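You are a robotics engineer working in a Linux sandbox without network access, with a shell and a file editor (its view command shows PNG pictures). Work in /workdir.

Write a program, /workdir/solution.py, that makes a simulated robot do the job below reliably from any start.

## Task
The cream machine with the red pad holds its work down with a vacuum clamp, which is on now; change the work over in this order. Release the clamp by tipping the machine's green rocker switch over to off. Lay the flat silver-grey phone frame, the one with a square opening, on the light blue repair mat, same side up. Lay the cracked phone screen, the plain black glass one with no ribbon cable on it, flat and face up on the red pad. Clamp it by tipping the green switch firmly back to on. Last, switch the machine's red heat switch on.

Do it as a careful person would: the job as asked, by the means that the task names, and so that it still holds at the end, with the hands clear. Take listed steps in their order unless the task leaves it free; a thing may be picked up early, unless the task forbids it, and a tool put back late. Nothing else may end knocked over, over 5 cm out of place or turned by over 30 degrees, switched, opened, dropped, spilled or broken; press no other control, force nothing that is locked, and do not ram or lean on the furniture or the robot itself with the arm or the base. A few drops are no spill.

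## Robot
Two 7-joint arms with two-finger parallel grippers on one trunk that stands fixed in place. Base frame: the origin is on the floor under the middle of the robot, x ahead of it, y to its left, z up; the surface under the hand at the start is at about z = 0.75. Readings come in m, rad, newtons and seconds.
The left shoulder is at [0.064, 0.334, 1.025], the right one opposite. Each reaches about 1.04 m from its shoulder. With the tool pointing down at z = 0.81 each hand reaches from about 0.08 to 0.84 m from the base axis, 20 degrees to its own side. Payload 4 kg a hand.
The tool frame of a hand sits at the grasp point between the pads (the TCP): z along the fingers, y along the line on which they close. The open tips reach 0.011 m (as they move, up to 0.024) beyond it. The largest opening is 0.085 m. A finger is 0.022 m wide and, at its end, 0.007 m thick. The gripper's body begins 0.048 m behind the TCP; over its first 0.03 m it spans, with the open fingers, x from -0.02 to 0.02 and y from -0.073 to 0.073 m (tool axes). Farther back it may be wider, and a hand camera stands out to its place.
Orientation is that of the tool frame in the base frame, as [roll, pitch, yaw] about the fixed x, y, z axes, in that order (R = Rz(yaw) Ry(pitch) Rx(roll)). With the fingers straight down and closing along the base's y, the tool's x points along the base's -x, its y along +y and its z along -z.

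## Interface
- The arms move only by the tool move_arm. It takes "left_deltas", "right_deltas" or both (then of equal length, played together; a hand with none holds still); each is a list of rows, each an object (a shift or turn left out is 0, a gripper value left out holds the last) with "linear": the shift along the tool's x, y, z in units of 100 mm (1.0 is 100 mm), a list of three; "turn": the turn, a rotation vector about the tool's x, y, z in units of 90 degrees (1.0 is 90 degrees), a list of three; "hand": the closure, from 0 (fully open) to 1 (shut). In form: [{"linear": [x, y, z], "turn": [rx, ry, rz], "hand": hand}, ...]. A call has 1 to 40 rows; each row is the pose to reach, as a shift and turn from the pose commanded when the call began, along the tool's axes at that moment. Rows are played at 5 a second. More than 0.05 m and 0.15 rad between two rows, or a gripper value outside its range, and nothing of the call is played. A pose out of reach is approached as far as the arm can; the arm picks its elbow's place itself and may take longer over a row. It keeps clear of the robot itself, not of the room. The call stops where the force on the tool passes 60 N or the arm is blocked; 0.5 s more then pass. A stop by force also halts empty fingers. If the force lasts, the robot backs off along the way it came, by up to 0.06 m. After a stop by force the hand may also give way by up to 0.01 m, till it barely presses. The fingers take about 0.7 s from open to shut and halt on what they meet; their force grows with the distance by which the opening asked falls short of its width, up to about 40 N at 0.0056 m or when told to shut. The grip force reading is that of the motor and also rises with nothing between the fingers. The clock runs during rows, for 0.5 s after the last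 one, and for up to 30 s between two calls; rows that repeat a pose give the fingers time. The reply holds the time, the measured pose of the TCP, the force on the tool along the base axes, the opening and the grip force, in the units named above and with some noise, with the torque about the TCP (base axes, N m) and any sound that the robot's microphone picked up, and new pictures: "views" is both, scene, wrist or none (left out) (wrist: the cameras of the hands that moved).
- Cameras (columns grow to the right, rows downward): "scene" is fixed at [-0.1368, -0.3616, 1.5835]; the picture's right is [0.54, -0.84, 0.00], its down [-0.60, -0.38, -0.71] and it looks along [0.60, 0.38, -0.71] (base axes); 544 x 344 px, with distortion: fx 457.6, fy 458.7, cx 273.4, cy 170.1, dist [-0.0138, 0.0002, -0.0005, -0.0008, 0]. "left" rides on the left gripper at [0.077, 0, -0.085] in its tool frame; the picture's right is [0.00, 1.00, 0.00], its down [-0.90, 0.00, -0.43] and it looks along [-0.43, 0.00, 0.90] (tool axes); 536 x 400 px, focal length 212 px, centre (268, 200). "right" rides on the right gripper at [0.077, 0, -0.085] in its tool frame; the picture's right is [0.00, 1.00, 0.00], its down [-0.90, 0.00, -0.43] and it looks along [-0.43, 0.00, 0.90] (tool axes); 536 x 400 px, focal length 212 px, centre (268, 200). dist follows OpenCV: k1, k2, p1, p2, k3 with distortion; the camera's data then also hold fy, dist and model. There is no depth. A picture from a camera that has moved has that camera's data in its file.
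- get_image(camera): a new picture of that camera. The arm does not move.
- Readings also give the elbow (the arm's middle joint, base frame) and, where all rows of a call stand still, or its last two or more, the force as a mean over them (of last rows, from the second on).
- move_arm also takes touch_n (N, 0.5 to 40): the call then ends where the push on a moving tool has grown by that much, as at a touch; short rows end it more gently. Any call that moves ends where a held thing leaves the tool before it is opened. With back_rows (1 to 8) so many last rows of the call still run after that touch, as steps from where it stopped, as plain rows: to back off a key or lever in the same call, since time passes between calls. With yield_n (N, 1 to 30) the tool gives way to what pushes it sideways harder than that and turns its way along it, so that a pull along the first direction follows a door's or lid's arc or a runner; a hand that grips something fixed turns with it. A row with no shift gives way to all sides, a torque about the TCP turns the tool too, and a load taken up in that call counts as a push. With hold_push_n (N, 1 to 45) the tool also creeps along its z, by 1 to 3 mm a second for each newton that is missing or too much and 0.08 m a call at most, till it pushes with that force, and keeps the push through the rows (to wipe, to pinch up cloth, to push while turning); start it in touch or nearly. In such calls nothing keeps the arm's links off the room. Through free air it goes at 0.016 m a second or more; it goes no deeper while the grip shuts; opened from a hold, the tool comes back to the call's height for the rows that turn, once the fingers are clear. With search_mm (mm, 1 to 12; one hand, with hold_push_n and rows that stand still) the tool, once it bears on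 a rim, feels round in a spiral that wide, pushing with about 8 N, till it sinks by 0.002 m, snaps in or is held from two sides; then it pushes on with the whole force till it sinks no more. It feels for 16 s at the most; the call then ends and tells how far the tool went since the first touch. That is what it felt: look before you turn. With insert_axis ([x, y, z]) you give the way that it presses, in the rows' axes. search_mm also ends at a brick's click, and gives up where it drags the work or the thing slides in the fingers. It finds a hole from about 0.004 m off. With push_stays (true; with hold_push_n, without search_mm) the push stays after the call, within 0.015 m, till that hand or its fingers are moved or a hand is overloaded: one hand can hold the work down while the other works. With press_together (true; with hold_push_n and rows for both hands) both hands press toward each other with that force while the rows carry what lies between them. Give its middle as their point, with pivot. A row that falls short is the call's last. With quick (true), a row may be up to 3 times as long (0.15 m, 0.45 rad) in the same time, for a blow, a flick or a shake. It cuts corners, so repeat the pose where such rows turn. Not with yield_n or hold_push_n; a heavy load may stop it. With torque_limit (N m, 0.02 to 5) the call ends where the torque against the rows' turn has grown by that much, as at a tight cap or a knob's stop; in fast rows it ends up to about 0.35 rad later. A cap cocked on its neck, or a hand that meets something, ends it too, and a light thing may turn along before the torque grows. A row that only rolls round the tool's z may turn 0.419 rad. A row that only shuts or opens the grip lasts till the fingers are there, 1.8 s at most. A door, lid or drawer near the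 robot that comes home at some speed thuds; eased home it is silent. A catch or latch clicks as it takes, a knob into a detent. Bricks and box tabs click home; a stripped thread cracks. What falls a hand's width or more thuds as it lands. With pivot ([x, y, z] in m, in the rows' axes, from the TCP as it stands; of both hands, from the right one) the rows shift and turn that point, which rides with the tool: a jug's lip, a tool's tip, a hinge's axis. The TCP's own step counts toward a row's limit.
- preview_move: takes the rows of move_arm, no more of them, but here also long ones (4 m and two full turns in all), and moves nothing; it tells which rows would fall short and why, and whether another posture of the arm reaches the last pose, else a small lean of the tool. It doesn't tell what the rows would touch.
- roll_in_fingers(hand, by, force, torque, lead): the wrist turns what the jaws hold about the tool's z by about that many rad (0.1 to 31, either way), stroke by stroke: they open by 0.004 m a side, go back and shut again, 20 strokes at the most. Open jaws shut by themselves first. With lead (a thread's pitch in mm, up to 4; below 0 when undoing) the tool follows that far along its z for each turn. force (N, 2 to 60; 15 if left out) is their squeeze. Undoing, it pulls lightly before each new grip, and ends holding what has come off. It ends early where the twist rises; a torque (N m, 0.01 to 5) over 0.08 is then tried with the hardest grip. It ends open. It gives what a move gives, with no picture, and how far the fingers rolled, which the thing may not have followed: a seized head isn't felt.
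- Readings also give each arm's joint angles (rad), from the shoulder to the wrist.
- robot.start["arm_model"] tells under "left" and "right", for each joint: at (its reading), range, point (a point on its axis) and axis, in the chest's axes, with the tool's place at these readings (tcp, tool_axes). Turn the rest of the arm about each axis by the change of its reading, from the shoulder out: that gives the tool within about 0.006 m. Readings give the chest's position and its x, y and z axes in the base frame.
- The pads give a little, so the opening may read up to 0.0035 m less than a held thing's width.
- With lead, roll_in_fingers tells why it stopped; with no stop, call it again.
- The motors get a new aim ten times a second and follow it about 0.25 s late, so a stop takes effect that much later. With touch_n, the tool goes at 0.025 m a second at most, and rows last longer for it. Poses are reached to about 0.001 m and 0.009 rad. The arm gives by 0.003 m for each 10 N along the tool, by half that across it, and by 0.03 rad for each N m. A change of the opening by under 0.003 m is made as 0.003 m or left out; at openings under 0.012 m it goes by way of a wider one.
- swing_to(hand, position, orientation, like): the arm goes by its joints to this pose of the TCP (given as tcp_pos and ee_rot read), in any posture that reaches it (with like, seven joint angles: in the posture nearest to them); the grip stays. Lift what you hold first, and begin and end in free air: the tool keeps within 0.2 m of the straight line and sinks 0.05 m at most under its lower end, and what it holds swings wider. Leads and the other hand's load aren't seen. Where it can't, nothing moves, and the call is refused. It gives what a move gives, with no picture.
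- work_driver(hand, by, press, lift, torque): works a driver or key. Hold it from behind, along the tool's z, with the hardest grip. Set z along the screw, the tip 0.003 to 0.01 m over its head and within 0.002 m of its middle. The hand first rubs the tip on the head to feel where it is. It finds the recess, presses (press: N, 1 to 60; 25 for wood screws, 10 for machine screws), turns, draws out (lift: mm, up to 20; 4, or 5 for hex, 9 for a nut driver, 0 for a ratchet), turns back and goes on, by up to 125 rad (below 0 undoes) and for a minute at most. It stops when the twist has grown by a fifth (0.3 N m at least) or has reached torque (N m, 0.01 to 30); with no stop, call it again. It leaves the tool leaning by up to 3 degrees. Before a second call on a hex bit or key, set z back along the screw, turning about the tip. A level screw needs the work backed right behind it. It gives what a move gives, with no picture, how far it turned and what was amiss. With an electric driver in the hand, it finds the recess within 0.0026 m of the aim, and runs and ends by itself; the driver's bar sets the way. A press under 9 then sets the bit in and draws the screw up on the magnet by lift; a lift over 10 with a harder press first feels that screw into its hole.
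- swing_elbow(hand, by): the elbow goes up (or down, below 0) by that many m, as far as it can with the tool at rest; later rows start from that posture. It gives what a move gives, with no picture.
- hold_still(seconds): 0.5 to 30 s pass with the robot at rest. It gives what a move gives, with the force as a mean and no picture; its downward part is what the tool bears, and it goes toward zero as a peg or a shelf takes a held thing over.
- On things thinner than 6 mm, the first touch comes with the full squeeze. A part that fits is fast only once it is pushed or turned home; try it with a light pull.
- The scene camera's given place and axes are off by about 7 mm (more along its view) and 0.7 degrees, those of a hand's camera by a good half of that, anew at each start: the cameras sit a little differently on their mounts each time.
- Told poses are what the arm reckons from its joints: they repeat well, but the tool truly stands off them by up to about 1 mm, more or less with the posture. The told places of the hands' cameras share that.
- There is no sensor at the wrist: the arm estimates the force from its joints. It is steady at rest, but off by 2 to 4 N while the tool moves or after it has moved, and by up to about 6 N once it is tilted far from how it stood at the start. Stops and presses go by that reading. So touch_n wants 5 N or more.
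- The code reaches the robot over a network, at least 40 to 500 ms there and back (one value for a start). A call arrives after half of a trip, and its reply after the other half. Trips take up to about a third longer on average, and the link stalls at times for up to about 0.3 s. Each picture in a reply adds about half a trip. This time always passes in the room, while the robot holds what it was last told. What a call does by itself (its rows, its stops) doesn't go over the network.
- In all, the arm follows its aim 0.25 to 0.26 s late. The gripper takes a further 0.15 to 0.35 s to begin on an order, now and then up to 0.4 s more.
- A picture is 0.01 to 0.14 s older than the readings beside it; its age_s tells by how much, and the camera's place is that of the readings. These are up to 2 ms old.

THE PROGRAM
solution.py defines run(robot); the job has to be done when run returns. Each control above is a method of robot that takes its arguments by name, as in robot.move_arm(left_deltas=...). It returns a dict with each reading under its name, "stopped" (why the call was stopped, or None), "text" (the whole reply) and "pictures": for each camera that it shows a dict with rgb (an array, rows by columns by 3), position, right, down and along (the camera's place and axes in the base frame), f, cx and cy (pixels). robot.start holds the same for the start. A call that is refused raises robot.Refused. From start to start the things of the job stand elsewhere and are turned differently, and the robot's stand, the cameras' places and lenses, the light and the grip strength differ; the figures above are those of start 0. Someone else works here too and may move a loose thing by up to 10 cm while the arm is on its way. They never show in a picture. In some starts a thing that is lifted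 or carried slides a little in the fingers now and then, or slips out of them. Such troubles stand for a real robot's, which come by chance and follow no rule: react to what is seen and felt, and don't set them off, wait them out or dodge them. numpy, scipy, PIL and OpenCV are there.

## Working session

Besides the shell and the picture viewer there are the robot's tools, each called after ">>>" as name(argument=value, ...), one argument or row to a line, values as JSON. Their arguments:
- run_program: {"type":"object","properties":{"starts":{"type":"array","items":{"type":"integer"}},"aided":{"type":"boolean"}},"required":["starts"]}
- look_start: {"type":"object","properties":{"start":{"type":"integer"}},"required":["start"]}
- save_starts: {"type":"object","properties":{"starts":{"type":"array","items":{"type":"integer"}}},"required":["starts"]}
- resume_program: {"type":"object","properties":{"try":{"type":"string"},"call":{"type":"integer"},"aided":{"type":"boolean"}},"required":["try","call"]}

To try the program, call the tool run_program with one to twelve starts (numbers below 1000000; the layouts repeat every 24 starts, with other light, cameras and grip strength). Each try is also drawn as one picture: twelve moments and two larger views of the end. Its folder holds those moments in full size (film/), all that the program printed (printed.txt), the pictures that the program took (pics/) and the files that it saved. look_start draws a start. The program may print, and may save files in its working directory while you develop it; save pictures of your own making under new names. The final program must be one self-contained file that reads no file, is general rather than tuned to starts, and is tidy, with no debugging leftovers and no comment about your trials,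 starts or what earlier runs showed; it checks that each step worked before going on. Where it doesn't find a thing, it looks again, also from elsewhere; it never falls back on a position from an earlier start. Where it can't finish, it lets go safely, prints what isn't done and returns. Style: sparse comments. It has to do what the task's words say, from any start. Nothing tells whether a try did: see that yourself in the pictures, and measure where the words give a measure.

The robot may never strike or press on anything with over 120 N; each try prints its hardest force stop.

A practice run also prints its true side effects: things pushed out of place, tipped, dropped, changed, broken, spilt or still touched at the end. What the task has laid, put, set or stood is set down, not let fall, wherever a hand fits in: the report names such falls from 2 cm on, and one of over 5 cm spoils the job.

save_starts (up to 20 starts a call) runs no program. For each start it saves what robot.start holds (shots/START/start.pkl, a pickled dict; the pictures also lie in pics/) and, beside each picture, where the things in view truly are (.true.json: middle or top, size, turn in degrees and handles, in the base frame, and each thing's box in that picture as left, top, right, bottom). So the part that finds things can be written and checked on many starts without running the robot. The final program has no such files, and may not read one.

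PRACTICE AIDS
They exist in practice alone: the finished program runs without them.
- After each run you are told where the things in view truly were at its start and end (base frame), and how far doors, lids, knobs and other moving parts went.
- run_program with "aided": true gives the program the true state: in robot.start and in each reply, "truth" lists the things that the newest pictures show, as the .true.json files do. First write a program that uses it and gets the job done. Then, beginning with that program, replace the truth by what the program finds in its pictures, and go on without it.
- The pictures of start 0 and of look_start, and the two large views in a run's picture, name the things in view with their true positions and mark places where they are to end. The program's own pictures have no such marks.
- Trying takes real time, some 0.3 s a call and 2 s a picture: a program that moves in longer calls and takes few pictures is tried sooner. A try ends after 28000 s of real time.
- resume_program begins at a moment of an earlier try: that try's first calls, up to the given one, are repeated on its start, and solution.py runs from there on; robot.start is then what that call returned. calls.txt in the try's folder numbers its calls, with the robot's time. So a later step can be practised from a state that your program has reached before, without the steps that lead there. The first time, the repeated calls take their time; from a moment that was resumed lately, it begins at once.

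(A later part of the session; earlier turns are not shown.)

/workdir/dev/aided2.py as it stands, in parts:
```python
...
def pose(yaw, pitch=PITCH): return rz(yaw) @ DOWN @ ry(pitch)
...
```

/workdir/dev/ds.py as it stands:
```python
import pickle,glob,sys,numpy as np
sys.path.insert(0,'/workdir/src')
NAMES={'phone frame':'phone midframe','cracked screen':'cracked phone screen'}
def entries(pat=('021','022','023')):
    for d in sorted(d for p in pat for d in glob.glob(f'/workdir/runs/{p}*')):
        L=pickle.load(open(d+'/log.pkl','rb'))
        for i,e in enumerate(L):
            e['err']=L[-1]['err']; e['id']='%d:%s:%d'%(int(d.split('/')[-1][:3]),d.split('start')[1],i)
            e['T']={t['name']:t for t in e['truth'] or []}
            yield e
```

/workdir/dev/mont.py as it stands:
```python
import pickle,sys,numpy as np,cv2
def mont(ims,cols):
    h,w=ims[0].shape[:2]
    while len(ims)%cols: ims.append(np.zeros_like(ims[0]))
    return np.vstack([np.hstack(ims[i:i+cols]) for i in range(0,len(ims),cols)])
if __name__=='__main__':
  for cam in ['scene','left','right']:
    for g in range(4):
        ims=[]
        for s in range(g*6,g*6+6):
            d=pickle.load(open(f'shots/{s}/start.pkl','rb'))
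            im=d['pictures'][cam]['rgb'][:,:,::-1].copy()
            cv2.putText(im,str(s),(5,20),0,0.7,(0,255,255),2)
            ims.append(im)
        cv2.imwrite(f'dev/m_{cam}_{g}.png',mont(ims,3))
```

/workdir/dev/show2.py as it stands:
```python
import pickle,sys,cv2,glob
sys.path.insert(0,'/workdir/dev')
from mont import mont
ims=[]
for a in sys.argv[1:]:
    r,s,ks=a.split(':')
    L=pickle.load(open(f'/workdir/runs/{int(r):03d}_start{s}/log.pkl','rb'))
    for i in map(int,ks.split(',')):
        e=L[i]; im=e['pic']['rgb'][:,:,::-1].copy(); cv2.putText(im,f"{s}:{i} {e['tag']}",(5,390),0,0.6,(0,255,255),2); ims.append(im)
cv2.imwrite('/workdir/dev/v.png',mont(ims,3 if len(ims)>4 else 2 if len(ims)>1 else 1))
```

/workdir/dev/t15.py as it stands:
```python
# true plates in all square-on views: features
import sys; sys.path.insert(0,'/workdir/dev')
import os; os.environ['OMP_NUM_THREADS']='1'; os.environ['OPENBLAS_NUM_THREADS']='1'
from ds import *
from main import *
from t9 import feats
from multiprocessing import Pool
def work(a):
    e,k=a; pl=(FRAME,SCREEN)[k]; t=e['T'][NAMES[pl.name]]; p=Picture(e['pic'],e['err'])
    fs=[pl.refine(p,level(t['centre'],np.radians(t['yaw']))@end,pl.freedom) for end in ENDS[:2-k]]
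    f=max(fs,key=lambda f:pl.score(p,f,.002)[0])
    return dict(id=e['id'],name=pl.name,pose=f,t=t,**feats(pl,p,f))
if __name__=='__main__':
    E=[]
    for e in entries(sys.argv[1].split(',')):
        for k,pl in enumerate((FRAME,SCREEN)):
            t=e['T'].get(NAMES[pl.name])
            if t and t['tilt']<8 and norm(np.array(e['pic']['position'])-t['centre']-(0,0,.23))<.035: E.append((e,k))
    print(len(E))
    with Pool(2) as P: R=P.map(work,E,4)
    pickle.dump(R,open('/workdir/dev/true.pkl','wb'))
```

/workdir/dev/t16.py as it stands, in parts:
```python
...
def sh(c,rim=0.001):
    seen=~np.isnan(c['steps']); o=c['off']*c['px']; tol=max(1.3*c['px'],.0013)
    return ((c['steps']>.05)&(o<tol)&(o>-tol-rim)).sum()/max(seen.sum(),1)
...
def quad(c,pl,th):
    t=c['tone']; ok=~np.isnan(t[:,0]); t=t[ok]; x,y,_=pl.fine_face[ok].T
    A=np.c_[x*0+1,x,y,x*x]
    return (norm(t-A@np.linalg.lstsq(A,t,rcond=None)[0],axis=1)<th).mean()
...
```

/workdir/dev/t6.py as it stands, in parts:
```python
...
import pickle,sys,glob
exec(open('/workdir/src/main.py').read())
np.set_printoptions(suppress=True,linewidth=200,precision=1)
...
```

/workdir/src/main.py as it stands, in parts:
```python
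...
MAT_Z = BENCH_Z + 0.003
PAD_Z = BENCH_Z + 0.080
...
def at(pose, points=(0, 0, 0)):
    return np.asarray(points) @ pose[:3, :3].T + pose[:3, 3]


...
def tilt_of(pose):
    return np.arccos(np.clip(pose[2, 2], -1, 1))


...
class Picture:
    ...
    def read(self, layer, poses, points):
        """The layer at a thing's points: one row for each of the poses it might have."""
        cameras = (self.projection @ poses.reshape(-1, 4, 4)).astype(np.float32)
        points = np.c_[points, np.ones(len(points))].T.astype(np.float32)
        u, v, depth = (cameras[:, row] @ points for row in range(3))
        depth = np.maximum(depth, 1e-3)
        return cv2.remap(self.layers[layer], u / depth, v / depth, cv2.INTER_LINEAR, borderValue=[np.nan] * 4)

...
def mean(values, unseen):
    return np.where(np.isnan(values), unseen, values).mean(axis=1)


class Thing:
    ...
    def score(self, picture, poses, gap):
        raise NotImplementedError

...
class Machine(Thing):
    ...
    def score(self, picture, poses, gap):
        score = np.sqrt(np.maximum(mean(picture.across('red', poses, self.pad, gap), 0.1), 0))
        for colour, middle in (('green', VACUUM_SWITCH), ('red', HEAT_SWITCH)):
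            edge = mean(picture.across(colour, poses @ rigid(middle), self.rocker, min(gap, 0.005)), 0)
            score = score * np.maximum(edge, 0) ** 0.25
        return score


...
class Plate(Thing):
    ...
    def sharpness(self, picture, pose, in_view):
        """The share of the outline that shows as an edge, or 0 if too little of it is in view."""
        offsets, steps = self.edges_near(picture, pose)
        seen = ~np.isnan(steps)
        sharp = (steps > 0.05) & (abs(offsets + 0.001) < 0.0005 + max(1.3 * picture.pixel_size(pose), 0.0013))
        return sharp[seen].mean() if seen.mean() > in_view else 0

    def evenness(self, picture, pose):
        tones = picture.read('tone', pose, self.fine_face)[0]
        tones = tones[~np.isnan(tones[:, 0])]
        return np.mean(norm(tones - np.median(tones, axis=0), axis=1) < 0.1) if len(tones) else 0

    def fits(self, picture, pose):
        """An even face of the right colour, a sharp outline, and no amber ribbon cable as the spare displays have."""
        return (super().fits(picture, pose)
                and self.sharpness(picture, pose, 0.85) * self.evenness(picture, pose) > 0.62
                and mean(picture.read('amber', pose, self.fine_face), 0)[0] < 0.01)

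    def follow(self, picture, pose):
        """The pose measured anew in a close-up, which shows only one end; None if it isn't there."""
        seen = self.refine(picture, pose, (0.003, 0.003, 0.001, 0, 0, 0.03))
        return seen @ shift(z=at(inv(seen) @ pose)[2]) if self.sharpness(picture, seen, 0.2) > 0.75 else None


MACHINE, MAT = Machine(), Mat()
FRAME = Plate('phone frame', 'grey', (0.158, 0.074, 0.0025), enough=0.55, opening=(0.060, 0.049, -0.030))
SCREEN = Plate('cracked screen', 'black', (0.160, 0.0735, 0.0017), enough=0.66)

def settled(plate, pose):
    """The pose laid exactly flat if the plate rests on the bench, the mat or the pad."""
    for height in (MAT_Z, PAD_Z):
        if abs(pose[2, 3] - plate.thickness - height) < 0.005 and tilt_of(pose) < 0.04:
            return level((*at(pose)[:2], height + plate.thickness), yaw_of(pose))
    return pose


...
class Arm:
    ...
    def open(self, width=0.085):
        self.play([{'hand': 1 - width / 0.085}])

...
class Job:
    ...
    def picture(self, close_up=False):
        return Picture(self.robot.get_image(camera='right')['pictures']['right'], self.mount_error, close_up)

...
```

```bash
cd /workdir; python dev/t15.py 021,022,023,024,025,026; python dev/t16.py
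```

```text
370
== phone frame 163 22
 T 23:27:40 sharp 0.35 even 0.80 quad 0.80/0.90 sc 0.23
 T 23:27:41 sharp 0.36 even 0.80 quad 0.80/0.90 sc 0.23
 T 23:27:43 sharp 0.36 even 0.80 quad 0.79/0.88 sc 0.24
 T 22:12:33 sharp 0.96 even 0.78 quad 0.88/0.97 sc 0.95
 T 22:12:34 sharp 0.94 even 0.79 quad 0.97/0.99 sc 0.93
 T 23:27:41 sharp 0.36 even 0.80 quad 0.80/0.90 sc 0.23
 T 23:27:43 sharp 0.36 even 0.80 quad 0.79/0.88 sc 0.24
 T 23:27:43 sharp 0.36 even 0.80 quad 0.79/0.88 sc 0.24
 T 23:27:40 sharp 0.35 even 0.80 quad 0.80/0.90 sc 0.23
 T 23:27:41 sharp 0.36 even 0.80 quad 0.80/0.90 sc 0.23
 T 23:27:41 sharp 0.36 even 0.80 quad 0.80/0.90 sc 0.23
 T 23:27:40 sharp 0.35 even 0.80 quad 0.80/0.90 sc 0.23
 F 23:21:50 sharp 0.76 even 0.77 quad 0.45/0.73 sc 0.50
 F 22:14:12 sharp 0.76 even 0.72 quad 0.23/0.59 sc 0.50
 F 22:11:58 sharp 0.69 even 0.49 quad 0.39/0.56 sc 0.54
 F 23:20:12 sharp 0.74 even 0.70 quad 0.25/0.56 sc 0.51
 F 22:11:58 sharp 0.67 even 0.47 quad 0.40/0.55 sc 0.53
 F 22:13:7 sharp 0.69 even 0.68 quad 0.19/0.54 sc 0.51
 F 22:13:47 sharp 0.81 even 0.67 quad 0.13/0.50 sc 0.51
 F 23:21:50 sharp 0.76 even 0.77 quad 0.45/0.73 sc 0.50
 F 22:13:10 sharp 0.78 even 0.67 quad 0.14/0.45 sc 0.53
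 F 22:14:12 sharp 0.76 even 0.72 quad 0.23/0.59 sc 0.50
== cracked screen 207 16
 T 26:10:40 sharp 0.68 even 0.98 quad 0.96/0.98 sc 0.67
 T 26:3:35 sharp 0.93 even 0.97 quad 0.85/0.96 sc 0.90
 T 22:14:46 sharp 0.95 even 0.99 quad 0.95/0.99 sc 0.86
 T 26:3:35 sharp 0.93 even 0.97 quad 0.85/0.96 sc 0.90
 T 23:25:54 sharp 0.99 even 0.98 quad 0.92/0.98 sc 0.86
 T 23:25:55 sharp 0.99 even 0.98 quad 0.91/0.98 sc 0.86
 T 26:10:40 sharp 0.68 even 0.98 quad 0.96/0.98 sc 0.67
 T 26:3:35 sharp 0.93 even 0.97 quad 0.85/0.96 sc 0.90
 T 26:10:40 sharp 0.68 even 0.98 quad 0.96/0.98 sc 0.67
 T 23:25:54 sharp 0.99 even 0.98 quad 0.92/0.98 sc 0.86
 T 26:10:40 sharp 0.68 even 0.98 quad 0.96/0.98 sc 0.67
 T 23:29:48 sharp 1.00 even 0.99 quad 0.94/0.99 sc 0.74
```

```bash
cd /workdir; python - <<'E'
s=open('src/main.py').read()
a=s.index("    def evenness(self"); b=s.index("    def follow(self")
s=s[:a]+'''    def evenness(self, picture, pose):
        """The share of the face that is of one tone, but for a gradual shine."""
        tones = picture.read('tone', pose, self.fine_face)[0]
        seen = ~np.isnan(tones[:, 0])
        x, y, _ = self.fine_face[seen].T
        trends = np.c_[np.ones_like(x), x, y, x * x]
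        blotches = tones[seen] - trends @ np.linalg.lstsq(trends, tones[seen], rcond=None)[0]
        return np.mean(norm(blotches, axis=1) < 0.08)

    def fits(self, picture, pose):
        """An even face of the right colour, a sharp outline, and no amber ribbon cable as the spare displays have."""
        likeness = self.score(picture, pose, 0.003)[0] * self.sharpness(picture, pose, 0.85)
        return (likeness > 0 and likeness * self.evenness(picture, pose) > self.enough
                and mean(picture.read('amber', pose, self.fine_face), 0)[0] < 0.01)

'''+s[b:]
s=s.replace("0.0017), enough=0.66)","0.0017), enough=0.56)").replace("0.0025), enough=0.55,","0.0025), enough=0.48,")
s=s.replace('''    for height in (MAT_Z, PAD_Z):
        if abs(pose[2, 3] - plate.thickness - height) < 0.005 and tilt_of(pose) < 0.04:''','''    for height, off, tilt in ((MAT_Z, 0.005, 0.04), (PAD_Z, 0.008, 0.14)):
        if abs(pose[2, 3] - plate.thickness - height) < off and tilt_of(pose) < tilt:''')
open('src/main.py','w').write(s)
E
cat >> dev/t16.py <<'E'
print()
for pl in (FRAME,SCREEN):
    lk=lambda c: c['sc']*sh(c)*quad(c,pl,.08)
    tp=[c for c in T if c['name']==pl.name]; fp={}
    for r in R:
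        if r['name']!=pl.name: continue
        cs=[c for c in r['c'] if (~np.isnan(c['steps'])).mean()>.85]
        good=[c for c in cs if r['t'] and norm(at(c['pose'])-r['t']['centre'])<.012]
        if good: tp.append(max(good,key=lk))
        for c in cs:
            if not(r['t'] and norm(at(c['pose'])-r['t']['centre'])<.012) and c['rest'] and c['amb']<.01: fp[r['id'],tuple(at(c['pose']).round(2))]=c
    print(pl.name,'T',[(c['id'],round(float(lk(c)),2)) for c in sorted(tp,key=lk)[:14]])
    print(pl.name,'F',[(c['id'],at(c['pose']),round(float(lk(c)),2)) for c in sorted(fp.values(),key=lk)[::-1][:6]])
E
python dev/t16.py | tail -4; python dev/show2.py 23:29:48 23:27:40
```

```text
phone frame T [('23:27:40', 0.07), ('23:27:41', 0.07), ('23:27:43', 0.08), ('23:27:44', 0.18), ('22:13:37', 0.4), ('22:13:34', 0.56), ('23:21:50', 0.56), ('24:21:49', 0.57), ('24:21:37', 0.59), ('22:11:51', 0.6), ('24:11:12', 0.6), ('22:11:12', 0.61), ('22:11:49', 0.62), ('23:21:33', 0.63)]
phone frame F [('23:21:50', array([ 0.4 , -0.29,  0.81]), 0.28), ('21:10:32', array([ 0.39, -0.14,  0.83]), 0.27), ('23:25:30', array([ 0.39, -0.2 ,  0.83]), 0.26), ('23:23:28', array([ 0.4 , -0.14,  0.82]), 0.26), ('24:5:12', array([ 0.27, -0.26,  0.76]), 0.26), ('23:21:33', array([ 0.48, -0.18,  0.82]), 0.25)]
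cracked screen T [('26:10:40', 0.45), ('23:29:48', 0.73), ('23:29:49', 0.74), ('23:15:42', 0.75), ('23:23:42', 0.77), ('23:17:46', 0.79), ('23:23:43', 0.79), ('23:25:58', 0.79), ('26:3:35', 0.81), ('23:27:50', 0.81), ('22:14:46', 0.81), ('23:25:59', 0.81), ('24:12:46', 0.82), ('23:23:40', 0.83)]
cracked screen F [('22:13:42', array([0.39, 0.33, 0.74]), 0.92), ('24:5:48', array([0.22, 0.11, 0.76]), 0.49), ('22:11:52', array([0.27, 0.29, 0.78]), 0.45), ('24:5:50', array([ 0.22, -0.01,  0.78]), 0.44), ('24:5:45', array([ 0.22, -0.01,  0.77]), 0.44), ('24:5:49', array([0.22, 0.  , 0.76]), 0.44)]
```

View /workdir/dev/v.png

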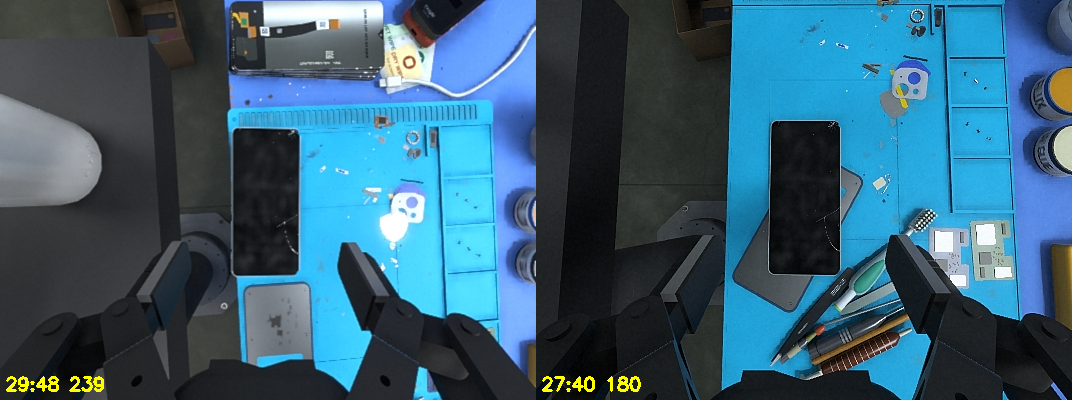

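```bash
cd /workdir; cp src/main.py solution.py; awk 'length>120{print FILENAME":"FNR": "length}' solution.py; python - <<'E'
import ast,re,collections
s=open('solution.py').read(); t=ast.parse(s)
names=set()
for n in ast.walk(t):
    if isinstance(n,(ast.FunctionDef,ast.ClassDef)): names.add(n.name)
    if isinstance(n,ast.Name) and isinstance(n.ctx,ast.Store): names.add(n.id)
    if isinstance(n,ast.Attribute) and isinstance(n.ctx,ast.Store): names.add(n.attr)
    if isinstance(n,ast.alias): names.add(n.asname or n.name)
    if isinstance(n,ast.arg): names.add(n.arg)
print([n for n in names if len(re.findall(r'\b'+n+r'\b',s))<2])
print({k:s.count("'"+k+"'") for k in 'red amber green cyan plain grey black glow colour tone'.split()})
E
```

```text
['run']
{'red': 3, 'amber': 2, 'green': 3, 'cyan': 4, 'plain': 2, 'grey': 2, 'black': 2, 'glow': 2, 'colour': 2, 'tone': 4}
```

>>> run_program(
  starts=[1000,1001,1002,1003,1004,1005,1006,1007,1008,1009,1010,1011],
)

```text
start 1000: the program ran to its end; ended at 270 s after 158 calls; force stops 0; side effects: none; picture: runs/027_start1000/film.png
truly, at the start (base frame, m): vacuum switch middle [0.35, -0.205, 0.811], turned to 9.0 degrees (shut -9.0, open 9.0); phone midframe middle [0.479, -0.292, 0.832], turned 90.0 degrees; silicone repair mat middle [0.447, 0.151, 0.753], turned -90.0 degrees; cracked phone screen middle [0.347, 0.213, 0.754], turned -93.0 degrees; separator pad top [0.45, -0.255, 0.83], turned -90.0 degrees; heat switch middle [0.35, -0.175, 0.811], turned to -9.0 degrees (shut -9.0, open 9.0); temperature dial middle [0.349, -0.325, 0.818], turned to 0.0 degrees (shut 0.0, open 270.0); heated screen separator middle [0.412, -0.255, 0.79], turned -90.0 degrees; curing box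 lid middle [0.454, -0.55, 0.804], turned to -0.0 degrees (shut 0.0, open 105.0); uv curing box middle [0.426, -0.55, 0.773], turned -90.0 degrees; tweezer leaf middle [0.389, 0.021, 0.757], turned to -0.0 degrees (shut 0.0, open 3.0); black tweezers middle [0.387, 0.018, 0.754], turned -132.0 degrees; cleaning brush middle [0.458, 0.076, 0.761], turned 45.0 degrees; cross precision screwdriver middle [0.437, 0.01, 0.759], turned 26.0 degrees; small glue tube middle [0.377, -0.008, 0.757], turned -142.0 degrees; flux syringe middle [0.43, -0.017, 0.759], turned 26.0 degrees
truly, at the end (base frame, m): vacuum switch middle [0.35, -0.205, 0.811], turned to 9.0 degrees (shut -9.0, open 9.0); phone midframe middle [0.344, 0.109, 0.754], turned 89.0 degrees; silicone repair mat middle [0.447, 0.151, 0.753], turned -90.0 degrees; cracked phone screen middle [0.45, -0.254, 0.831], turned -90.0 degrees; separator pad top [0.45, -0.255, 0.83], turned -90.0 degrees; heat switch middle [0.35, -0.175, 0.811], turned to 9.0 degrees (shut -9.0, open 9.0); temperature dial middle [0.349, -0.325, 0.818], turned to 0.0 degrees (shut 0.0, open 270.0); heated screen separator middle [0.412, -0.255, 0.79], turned -90.0 degrees; curing box lid middle [0.454, -0.55, 0.804], turned to -0.0 degrees (shut 0.0, open 105.0); uv curing box middle [0.426, -0.55, 0.773], turned -90.0 degrees; heated screen separator cord middle [0.611, -0.245, 0.76]; flat precision screwdriver middle [0.555, -0.122, 0.755], turned 3.0 degrees; star precision screwdriver middle [0.55, -0.095, 0.755], turned -6.0 degrees; curing start button middle [0.366, -0.63, 0.798], slid to -0.0 (shut 0.0, open 0.003); flux syringe middle [0.43, -0.017, 0.759], turned 26.0 degrees; small glue tube middle [0.377, -0.008, 0.757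], turned -142.0 degrees
truly, parts that move: vacuum switch turns from -9 (shut) to 9 (open) degrees: 9 at the start, -9 to 9 on the way, 9 at the end; heat switch turns from -9 (shut) to 9 (open) degrees: -9 at the start, -9 to 9 on the way, 9 at the end; temperature dial turns from 0 (shut) to 270 (open) degrees: 0 at the start, 0 to 0 on the way, 0 at the end; curing box lid turns from 0 (shut) to 105 (open) degrees: -0 at the start, -0 to -0 on the way, -0 at the end; tweezer leaf turns from 0 (shut) to 3 (open) degrees: -0 at the start, -0 to -0 on the way, -0 at the end; curing start button slides from 0 (shut) to 3 (open) mm: -0 at the start, -0 to -0 on the way, -0 at the end; glass cleaner spray trigger turns from 0 (shut) to 20 (open) degrees: -0 at the start, -0 to -0 on the way, -0 at the end
Done: the frame is on the mat, the screen is clamped on the pad and the heat is on.

start 1001: the program ran to its end; ended at 364 s after 212 calls; force stops 0; side effects: none; picture: runs/027_start1001/film.png
truly, at the start (base frame, m): vacuum switch middle [0.35, -0.155, 0.811], turned to 9.0 degrees (shut -9.0, open 9.0); phone midframe middle [0.456, -0.238, 0.832], turned -78.0 degrees; silicone repair mat middle [0.447, 0.201, 0.753], turned -90.0 degrees; cracked phone screen middle [0.347, 0.263, 0.754], turned -93.0 degrees; separator pad top [0.45, -0.205, 0.83], turned -90.0 degrees; heat switch middle [0.35, -0.125, 0.811], turned to -9.0 degrees (shut -9.0, open 9.0); glass cleaner spray trigger middle [0.74, -0.075, 0.93], turned to -0.0 degrees (shut 0.0, open 20.0); temperature dial middle [0.349, -0.275, 0.818], turned to 0.0 degrees (shut 0.0, open 270.0); glass cleaner spray middle [0.71, -0.07, 0.862], turned 170.0 degrees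; test button middle [0.649, 0.065, 0.77], slid to -0.0 (shut 0.0, open 0.003); phone circuit board middle [0.526, 0.126, 0.754], turned -92.0 degrees; phone circuit board middle [0.57, 0.134, 0.754], turned -88.0 degrees; cleaning brush middle [0.458, 0.126, 0.761], turned 45.0 degrees; flux brush middle [0.452, 0.056, 0.756], turned 26.0 degrees; nylon pry stick middle [0.452, 0.09, 0.754], turned 26.0 degrees; steel probe middle [0.448, 0.076, 0.755], turned 18.0 degrees
truly, at the end (base frame, m): vacuum switch middle [0.35, -0.155, 0.811], turned to 9.0 degrees (shut -9.0, open 9.0); phone midframe middle [0.372, 0.153, 0.754], turned -118.0 degrees; silicone repair mat middle [0.447, 0.201, 0.753], turned -90.0 degrees; cracked phone screen middle [0.452, -0.207, 0.831], turned -89.0 degrees; separator pad top [0.45, -0.205, 0.83], turned -90.0 degrees; heat switch middle [0.35, -0.125, 0.811], turned to 9.0 degrees (shut -9.0, open 9.0); temperature dial middle [0.349, -0.275, 0.818], turned to 0.0 degrees (shut 0.0, open 270.0); heated screen separator middle [0.412, -0.205, 0.79], turned -90.0 degrees; curing box lid middle [0.454, -0.5, 0.804], turned to -0.0 degrees (shut 0.0, open 105.0); uv curing box middle [0.426, -0.5, 0.773], turned -90.0 degrees; heated screen separator cord middle [0.611, -0.195, 0.76]; flat precision screwdriver middle [0.555, -0.072, 0.755], turned 3.0 degrees; star precision screwdriver middle [0.55, -0.045, 0.755], turned -6.0 degrees; flux syringe middle [0.43, 0.033, 0.759], turned 26.0 degrees; small glue tube middle [0.377, 0.042, 0.757], turned -142.0 degrees; cross precision screwdriver middle [0.437, 0.06, 0.759], turned 26.0 degrees
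truly, parts that move: vacuum switch turns from -9 (shut) to 9 (open) degrees: 9 at the start, -9 to 9 on the way, 9 at the end; heat switch turns from -9 (shut) to 9 (open) degrees: -9 at the start, -9 to 9 on the way, 9 at the end; glass cleaner spray trigger turns from 0 (shut) to 20 (open) degrees: -0 at the start, -0 to -0 on the way, -0 at the end; temperature dial turns from 0 (shut) to 270 (open) degrees: 0 at the start, 0 to 0 on the way, 0 at the end; test button slides from 0 (shut) to 3 (open) mm: -0 at the start, -0 to -0 on the way, -0 at the end; curing box lid turns from 0 (shut) to 105 (open) degrees: -0 at the start, -0 to -0 on the way, -0 at the end; curing start button slides from 0 (shut) to 3 (open) mm: -0 at the start, -0 to -0 on the way, -0 at the end; tweezer leaf turns from 0 (shut) to 3 (open) degrees: -0 at the start, -0 to -0 on the way, -0 at the end
Done: the frame is on the mat, the screen is clamped on the pad and the heat is on.

start 1002: the program ran to its end; ended at 271 s after 156 calls; force stops 0; side effects: none; picture: runs/027_start1002/film.png
truly, at the start (base frame, m): vacuum switch middle [0.4, -0.155, 0.811], turned to 9.0 degrees (shut -9.0, open 9.0); phone midframe middle [0.49, -0.231, 0.832], turned 114.0 degrees; silicone repair mat middle [0.497, 0.201, 0.753], turned -90.0 degrees; cracked phone screen middle [0.397, 0.263, 0.754], turned -93.0 degrees; separator pad top [0.5, -0.205, 0.83], turned -90.0 degrees; heat switch middle [0.4, -0.125, 0.811], turned to -9.0 degrees (shut -9.0, open 9.0); temperature dial middle [0.399, -0.275, 0.818], turned to 0.0 degrees (shut 0.0, open 270.0); tweezer leaf middle [0.439, 0.071, 0.757], turned to -0.0 degrees (shut 0.0, open 3.0); cross precision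 screwdriver middle [0.487, 0.06, 0.759], turned 26.0 degrees; cleaning brush middle [0.508, 0.126, 0.761], turned 45.0 degrees; heated screen separator middle [0.462, -0.205, 0.79], turned -90.0 degrees; flux syringe middle [0.48, 0.033, 0.759], turned 26.0 degrees; small glue tube middle [0.427, 0.042, 0.757], turned -142.0 degrees; steel probe middle [0.498, 0.076, 0.755], turned 18.0 degrees; nylon pry stick middle [0.502, 0.09, 0.754], turned 26.0 degrees; flux brush middle [0.502, 0.056, 0.756], turned 26.0 degrees
truly, at the end (base frame, m): vacuum switch middle [0.4, -0.155, 0.811], turned to 9.0 degrees (shut -9.0, open 9.0); phone midframe middle [0.422, 0.151, 0.754], turned 62.0 degrees; silicone repair mat middle [0.497, 0.201, 0.753], turned -90.0 degrees; cracked phone screen middle [0.499, -0.205, 0.831], turned -90.0 degrees; separator pad top [0.5, -0.205, 0.83], turned -90.0 degrees; heat switch middle [0.4, -0.125, 0.811], turned to 9.0 degrees (shut -9.0, open 9.0); temperature dial middle [0.399, -0.275, 0.818], turned to 0.0 degrees (shut 0.0, open 270.0); heated screen separator middle [0.462, -0.205, 0.79], turned -90.0 degrees; curing box lid middle [0.504, -0.5, 0.804], turned to -0.0 degrees (shut 0.0, open 105.0); uv curing box middle [0.476, -0.5, 0.773], turned -90.0 degrees; heated screen separator cord middle [0.661, -0.195, 0.76]; flat precision screwdriver middle [0.605, -0.072, 0.755], turned 3.0 degrees; star precision screwdriver middle [0.6, -0.045, 0.755], turned -6.0 degrees; curing start button middle [0.416, -0.58, 0.798], slid to -0.0 (shut 0.0, open 0.003); flux syringe middle [0.48, 0.033, 0.759], turned 26.0 degrees; small glue tube middle [0.427, 0.042, 0.757], turned -142.0 degrees
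truly, parts that move: vacuum switch turns from -9 (shut) to 9 (open) degrees: 9 at the start, -9 to 9 on the way, 9 at the end; heat switch turns from -9 (shut) to 9 (open) degrees: -9 at the start, -9 to 9 on the way, 9 at the end; temperature dial turns from 0 (shut) to 270 (open) degrees: 0 at the start, 0 to 0 on the way, 0 at the end; tweezer leaf turns from 0 (shut) to 3 (open) degrees: -0 at the start, -0 to -0 on the way, -0 at the end; curing box lid turns from 0 (shut) to 105 (open) degrees: -0 at the start, -0 to -0 on the way, -0 at the end; curing start button slides from 0 (shut) to 3 (open) mm: -0 at the start, -0 to -0 on the way, -0 at the end; glass cleaner spray trigger turns from 0 (shut) to 20 (open) degrees: -0 at the start, -0 to -0 on the way, -0 at the end
Done: the frame is on the mat, the screen is clamped on the pad and the heat is on.

start 1003: the program ran to its end; ended at 266 s after 152 calls; force stops 0; side effects: none; picture: runs/027_start1003/film.png
truly, at the start (base frame, m): vacuum switch middle [0.35, -0.105, 0.811], turned to 9.0 degrees (shut -9.0, open 9.0); phone midframe middle [0.461, -0.158, 0.832], turned 66.0 degrees; silicone repair mat middle [0.447, 0.252, 0.753], turned -90.0 degrees; cracked phone screen middle [0.347, 0.313, 0.754], turned -93.0 degrees; separator pad top [0.45, -0.155, 0.83], turned -90.0 degrees; heat switch middle [0.35, -0.075, 0.811], turned to -9.0 degrees (shut -9.0, open 9.0); temperature dial middle [0.349, -0.225, 0.818], turned to 0.0 degrees (shut 0.0, open 270.0); heated screen separator middle [0.412, -0.155, 0.79], turned -90.0 degrees; cleaning brush middle [0.458, 0.176, 0.761], turned 45.0 degrees; nylon pry stick middle [0.452, 0.14, 0.754], turned 26.0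 degrees; tweezer leaf middle [0.389, 0.121, 0.757], turned to -0.0 degrees (shut 0.0, open 3.0); cross precision screwdriver middle [0.437, 0.11, 0.759], turned 26.0 degrees; steel probe middle [0.448, 0.126, 0.755], turned 18.0 degrees; black tweezers middle [0.387, 0.118, 0.754], turned -132.0 degrees; flux brush middle [0.452, 0.106, 0.756], turned 26.0 degrees; flux syringe middle [0.43, 0.083, 0.759], turned 26.0 degrees
truly, at the end (base frame, m): vacuum switch middle [0.35, -0.105, 0.811], turned to 9.0 degrees (shut -9.0, open 9.0); phone midframe middle [0.34, 0.203, 0.754], turned 90.0 degrees; silicone repair mat middle [0.447, 0.252, 0.753], turned -90.0 degrees; cracked phone screen middle [0.451, -0.155, 0.831], turned -90.0 degrees; separator pad top [0.45, -0.155, 0.83], turned -90.0 degrees; heat switch middle [0.35, -0.075, 0.811], turned to 9.0 degrees (shut -9.0, open 9.0); temperature dial middle [0.349, -0.225, 0.818], turned to 0.0 degrees (shut 0.0, open 270.0); heated screen separator middle [0.413, -0.155, 0.79], turned -90.0 degrees; curing box lid middle [0.454, -0.45, 0.804], turned to -0.0 degrees (shut 0.0, open 105.0); uv curing box middle [0.426, -0.45, 0.773], turned -90.0 degrees; heated screen separator cord middle [0.611, -0.145, 0.76]; flat precision screwdriver middle [0.555, -0.022, 0.755], turned 3.0 degrees; star precision screwdriver middle [0.55, 0.005, 0.755], turned -6.0 degrees; curing start button middle [0.366, -0.53, 0.798], slid to -0.0 (shut 0.0, open 0.003); flux syringe middle [0.43, 0.083, 0.759], turned 26.0 degrees; small glue tube middle [0.377, 0.092, 0.757], turned -142.0 degrees
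truly, parts that move: vacuum switch turns from -9 (shut) to 9 (open) degrees: 9 at the start, -9 to 9 on the way, 9 at the end; heat switch turns from -9 (shut) to 9 (open) degrees: -9 at the start, -9 to 9 on the way, 9 at the end; temperature dial turns from 0 (shut) to 270 (open) degrees: 0 at the start, 0 to 0 on the way, 0 at the end; tweezer leaf turns from 0 (shut) to 3 (open) degrees: -0 at the start, -0 to -0 on the way, -0 at the end; curing box lid turns from 0 (shut) to 105 (open) degrees: -0 at the start, -0 to -0 on the way, -0 at the end; glass cleaner spray trigger turns from 0 (shut) to 20 (open) degrees: -0 at the start, -0 to -0 on the way, -0 at the end; curing start button slides from 0 (shut) to 3 (open) mm: -0 at the start, -0 to -0 on the way, -0 at the end
Done: the frame is on the mat, the screen is clamped on the pad and the heat is on.

start 1004: the program ran to its end; ended at 308 s after 156 calls; force stops 0; side effects: none; picture: runs/027_start1004/film.png
truly, at the start (base frame, m): vacuum switch middle [0.35, -0.205, 0.811], turned to 9.0 degrees (shut -9.0, open 9.0); phone midframe middle [0.44, -0.259, 0.832], turned -73.0 degrees; silicone repair mat middle [0.447, 0.151, 0.753], turned -90.0 degrees; cracked phone screen middle [0.347, 0.213, 0.754], turned -93.0 degrees; separator pad top [0.45, -0.255, 0.83], turned -90.0 degrees; heat switch middle [0.35, -0.175, 0.811], turned to -9.0 degrees (shut -9.0, open 9.0); glass cleaner spray trigger middle [0.74, -0.125, 0.93], turned to -0.0 degrees (shut 0.0, open 20.0); glass cleaner spray middle [0.71, -0.12, 0.862], turned 170.0 degrees; test button middle [0.649, 0.015, 0.77], slid to -0.0 (shut 0.0, open 0.003); phone circuit board middle [0.526, 0.076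, 0.754], turned -92.0 degrees; phone circuit board middle [0.57, 0.084, 0.754], turned -88.0 degrees; flux brush middle [0.452, 0.006, 0.756], turned 26.0 degrees; cleaning brush middle [0.458, 0.076, 0.761], turned 45.0 degrees; nylon pry stick middle [0.452, 0.04, 0.754], turned 26.0 degrees; steel probe middle [0.448, 0.026, 0.755], turned 18.0 degrees; flux syringe middle [0.43, -0.017, 0.759], turned 26.0 degrees
truly, at the end (base frame, m): vacuum switch middle [0.35, -0.205, 0.811], turned to 9.0 degrees (shut -9.0, open 9.0); phone midframe middle [0.373, 0.103, 0.754], turned -119.0 degrees; silicone repair mat middle [0.447, 0.151, 0.753], turned -90.0 degrees; cracked phone screen middle [0.45, -0.255, 0.831], turned -90.0 degrees; separator pad top [0.45, -0.255, 0.83], turned -90.0 degrees; heat switch middle [0.35, -0.175, 0.811], turned to 9.0 degrees (shut -9.0, open 9.0); temperature dial middle [0.349, -0.325, 0.818], turned to 0.0 degrees (shut 0.0, open 270.0); heated screen separator middle [0.412, -0.255, 0.79], turned -90.0 degrees; curing box lid middle [0.454, -0.55, 0.804], turned to -0.0 degrees (shut 0.0, open 105.0); uv curing box middle [0.426, -0.55, 0.773], turned -90.0 degrees; heated screen separator cord middle [0.611, -0.245, 0.76]; flat precision screwdriver middle [0.555, -0.122, 0.755], turned 3.0 degrees; star precision screwdriver middle [0.55, -0.095, 0.755], turned -6.0 degrees; flux syringe middle [0.43, -0.017, 0.759], turned 26.0 degrees; small glue tube middle [0.377, -0.008, 0.757], turned -142.0 degrees; cross precision screwdriver middle [0.437, 0.01, 0.759], turned 26.0 degrees
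truly, parts that move: vacuum switch turns from -9 (shut) to 9 (open) degrees: 9 at the start, -9 to 9 on the way, 9 at the end; heat switch turns from -9 (shut) to 9 (open) degrees: -9 at the start, -9 to 9 on the way, 9 at the end; glass cleaner spray trigger turns from 0 (shut) to 20 (open) degrees: -0 at the start, -0 to -0 on the way, -0 at the end; test button slides from 0 (shut) to 3 (open) mm: -0 at the start, -0 to -0 on the way, -0 at the end; temperature dial turns from 0 (shut) to 270 (open) degrees: 0 at the start, 0 to 0 on the way, 0 at the end; flip phone lid turns from 0 (shut) to 160 (open) degrees: -0 at the start, -0 to -0 on the way, -0 at the end; curing box lid turns from 0 (shut) to 105 (open) degrees: -0 at the start, -0 to -0 on the way, -0 at the end; tweezer leaf turns from 0 (shut) to 3 (open) degrees: -0 at the start, -0 to -0 on the way, -0 at the end
Done: the frame is on the mat, the screen is clamped on the pad and the heat is on.

start 1005: the program ran to its end; ended at 288 s after 166 calls; force stops 0; side effects: none; picture: runs/027_start1005/film.png
truly, at the start (base frame, m): vacuum switch middle [0.4, -0.205, 0.811], turned to 9.0 degrees (shut -9.0, open 9.0); phone midframe middle [0.483, -0.265, 0.832], turned 75.0 degrees; silicone repair mat middle [0.497, 0.151, 0.753], turned -90.0 degrees; cracked phone screen middle [0.397, 0.213, 0.754], turned -93.0 degrees; separator pad top [0.5, -0.255, 0.83], turned -90.0 degrees; heat switch middle [0.4, -0.175, 0.811], turned to -9.0 degrees (shut -9.0, open 9.0); temperature dial middle [0.399, -0.325, 0.818], turned to 0.0 degrees (shut 0.0, open 270.0); curing box lid middle [0.504, -0.55, 0.804], turned to -0.0 degrees (shut 0.0, open 105.0); heated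 screen separator middle [0.462, -0.255, 0.79], turned -90.0 degrees; cleaning brush middle [0.508, 0.076, 0.761], turned 45.0 degrees; tweezer leaf middle [0.439, 0.021, 0.757], turned to -0.0 degrees (shut 0.0, open 3.0); black tweezers middle [0.437, 0.018, 0.754], turned -132.0 degrees; cross precision screwdriver middle [0.487, 0.01, 0.759], turned 26.0 degrees; nylon pry stick middle [0.502, 0.04, 0.754], turned 26.0 degrees; steel probe middle [0.498, 0.026, 0.755], turned 18.0 degrees; flux brush middle [0.502, 0.006, 0.756], turned 26.0 degrees
truly, at the end (base frame, m): vacuum switch middle [0.4, -0.205, 0.811], turned to 9.0 degrees (shut -9.0, open 9.0); phone midframe middle [0.421, 0.104, 0.754], turned 61.0 degrees; silicone repair mat middle [0.497, 0.151, 0.753], turned -90.0 degrees; cracked phone screen middle [0.499, -0.255, 0.831], turned -90.0 degrees; separator pad top [0.5, -0.255, 0.83], turned -90.0 degrees; heat switch middle [0.4, -0.175, 0.811], turned to 9.0 degrees (shut -9.0, open 9.0); temperature dial middle [0.399, -0.325, 0.818], turned to 0.0 degrees (shut 0.0, open 270.0); heated screen separator middle [0.462, -0.255, 0.79], turned -90.0 degrees; curing box lid middle [0.504, -0.55, 0.804], turned to -0.0 degrees (shut 0.0, open 105.0); uv curing box middle [0.476, -0.55, 0.773], turned -90.0 degrees; heated screen separator cord middle [0.661, -0.245, 0.76]; flat precision screwdriver middle [0.605, -0.122, 0.755], turned 3.0 degrees; star precision screwdriver middle [0.6, -0.095, 0.755], turned -6.0 degrees; flux syringe middle [0.48, -0.017, 0.759], turned 26.0 degrees; small glue tube middle [0.427, -0.008, 0.757], turned -142.0 degrees; cross precision screwdriver middle [0.487, 0.01, 0.759], turned 26.0 degrees
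truly, parts that move: vacuum switch turns from -9 (shut) to 9 (open) degrees: 9 at the start, -9 to 9 on the way, 9 at the end; heat switch turns from -9 (shut) to 9 (open) degrees: -9 at the start, -9 to 9 on the way, 9 at the end; temperature dial turns from 0 (shut) to 270 (open) degrees: 0 at the start, 0 to 0 on the way, 0 at the end; curing box lid turns from 0 (shut) to 105 (open) degrees: -0 at the start, -0 to -0 on the way, -0 at the end; tweezer leaf turns from 0 (shut) to 3 (open) degrees: -0 at the start, -0 to -0 on the way, -0 at the end; microscope head slides from 0 (shut) to 30 (open) mm: 30 at the start, 30 to 30 on the way, 30 at the end; focus knob turns from 0 (shut) to 270 (open) degrees: 269.8 at the start, 269.8 to 269.8 on the way, 269.8 at the end; curing start button slides from 0 (shut) to 3 (open) mm: -0 at the start, -0 to -0 on the way, -0 at the end
Done: the frame is on the mat, the screen is clamped on the pad and the heat is on.

start 1006: the program ran to its end; ended at 337 s after 173 calls; force stops 0; side effects: none; picture: runs/027_start1006/film.png
truly, at the start (base frame, m): vacuum switch middle [0.4, -0.155, 0.811], turned to 9.0 degrees (shut -9.0, open 9.0); phone midframe middle [0.5, -0.198, 0.832], turned -76.0 degrees; silicone repair mat middle [0.497, 0.202, 0.753], turned -90.0 degrees; cracked phone screen middle [0.397, 0.263, 0.754], turned -93.0 degrees; separator pad top [0.5, -0.205, 0.83], turned -90.0 degrees; heat switch middle [0.4, -0.125, 0.811], turned to -9.0 degrees (shut -9.0, open 9.0); temperature dial middle [0.399, -0.275, 0.818], turned to 0.0 degrees (shut 0.0, open 270.0); heated screen separator middle [0.462, -0.205, 0.79], turned -90.0 degrees; flat precision screwdriver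 middle [0.605, -0.072, 0.755], turned 3.0 degrees; tweezer leaf middle [0.439, 0.071, 0.757], turned to -0.0 degrees (shut 0.0, open 3.0); small glue tube middle [0.427, 0.042, 0.757], turned -142.0 degrees; black tweezers middle [0.437, 0.068, 0.754], turned -132.0 degrees; star precision screwdriver middle [0.6, -0.045, 0.755], turned -6.0 degrees; cross precision screwdriver middle [0.487, 0.06, 0.759], turned 26.0 degrees; flux syringe middle [0.48, 0.033, 0.759], turned 26.0 degrees; heated screen separator cord middle [0.661, -0.195, 0.76]
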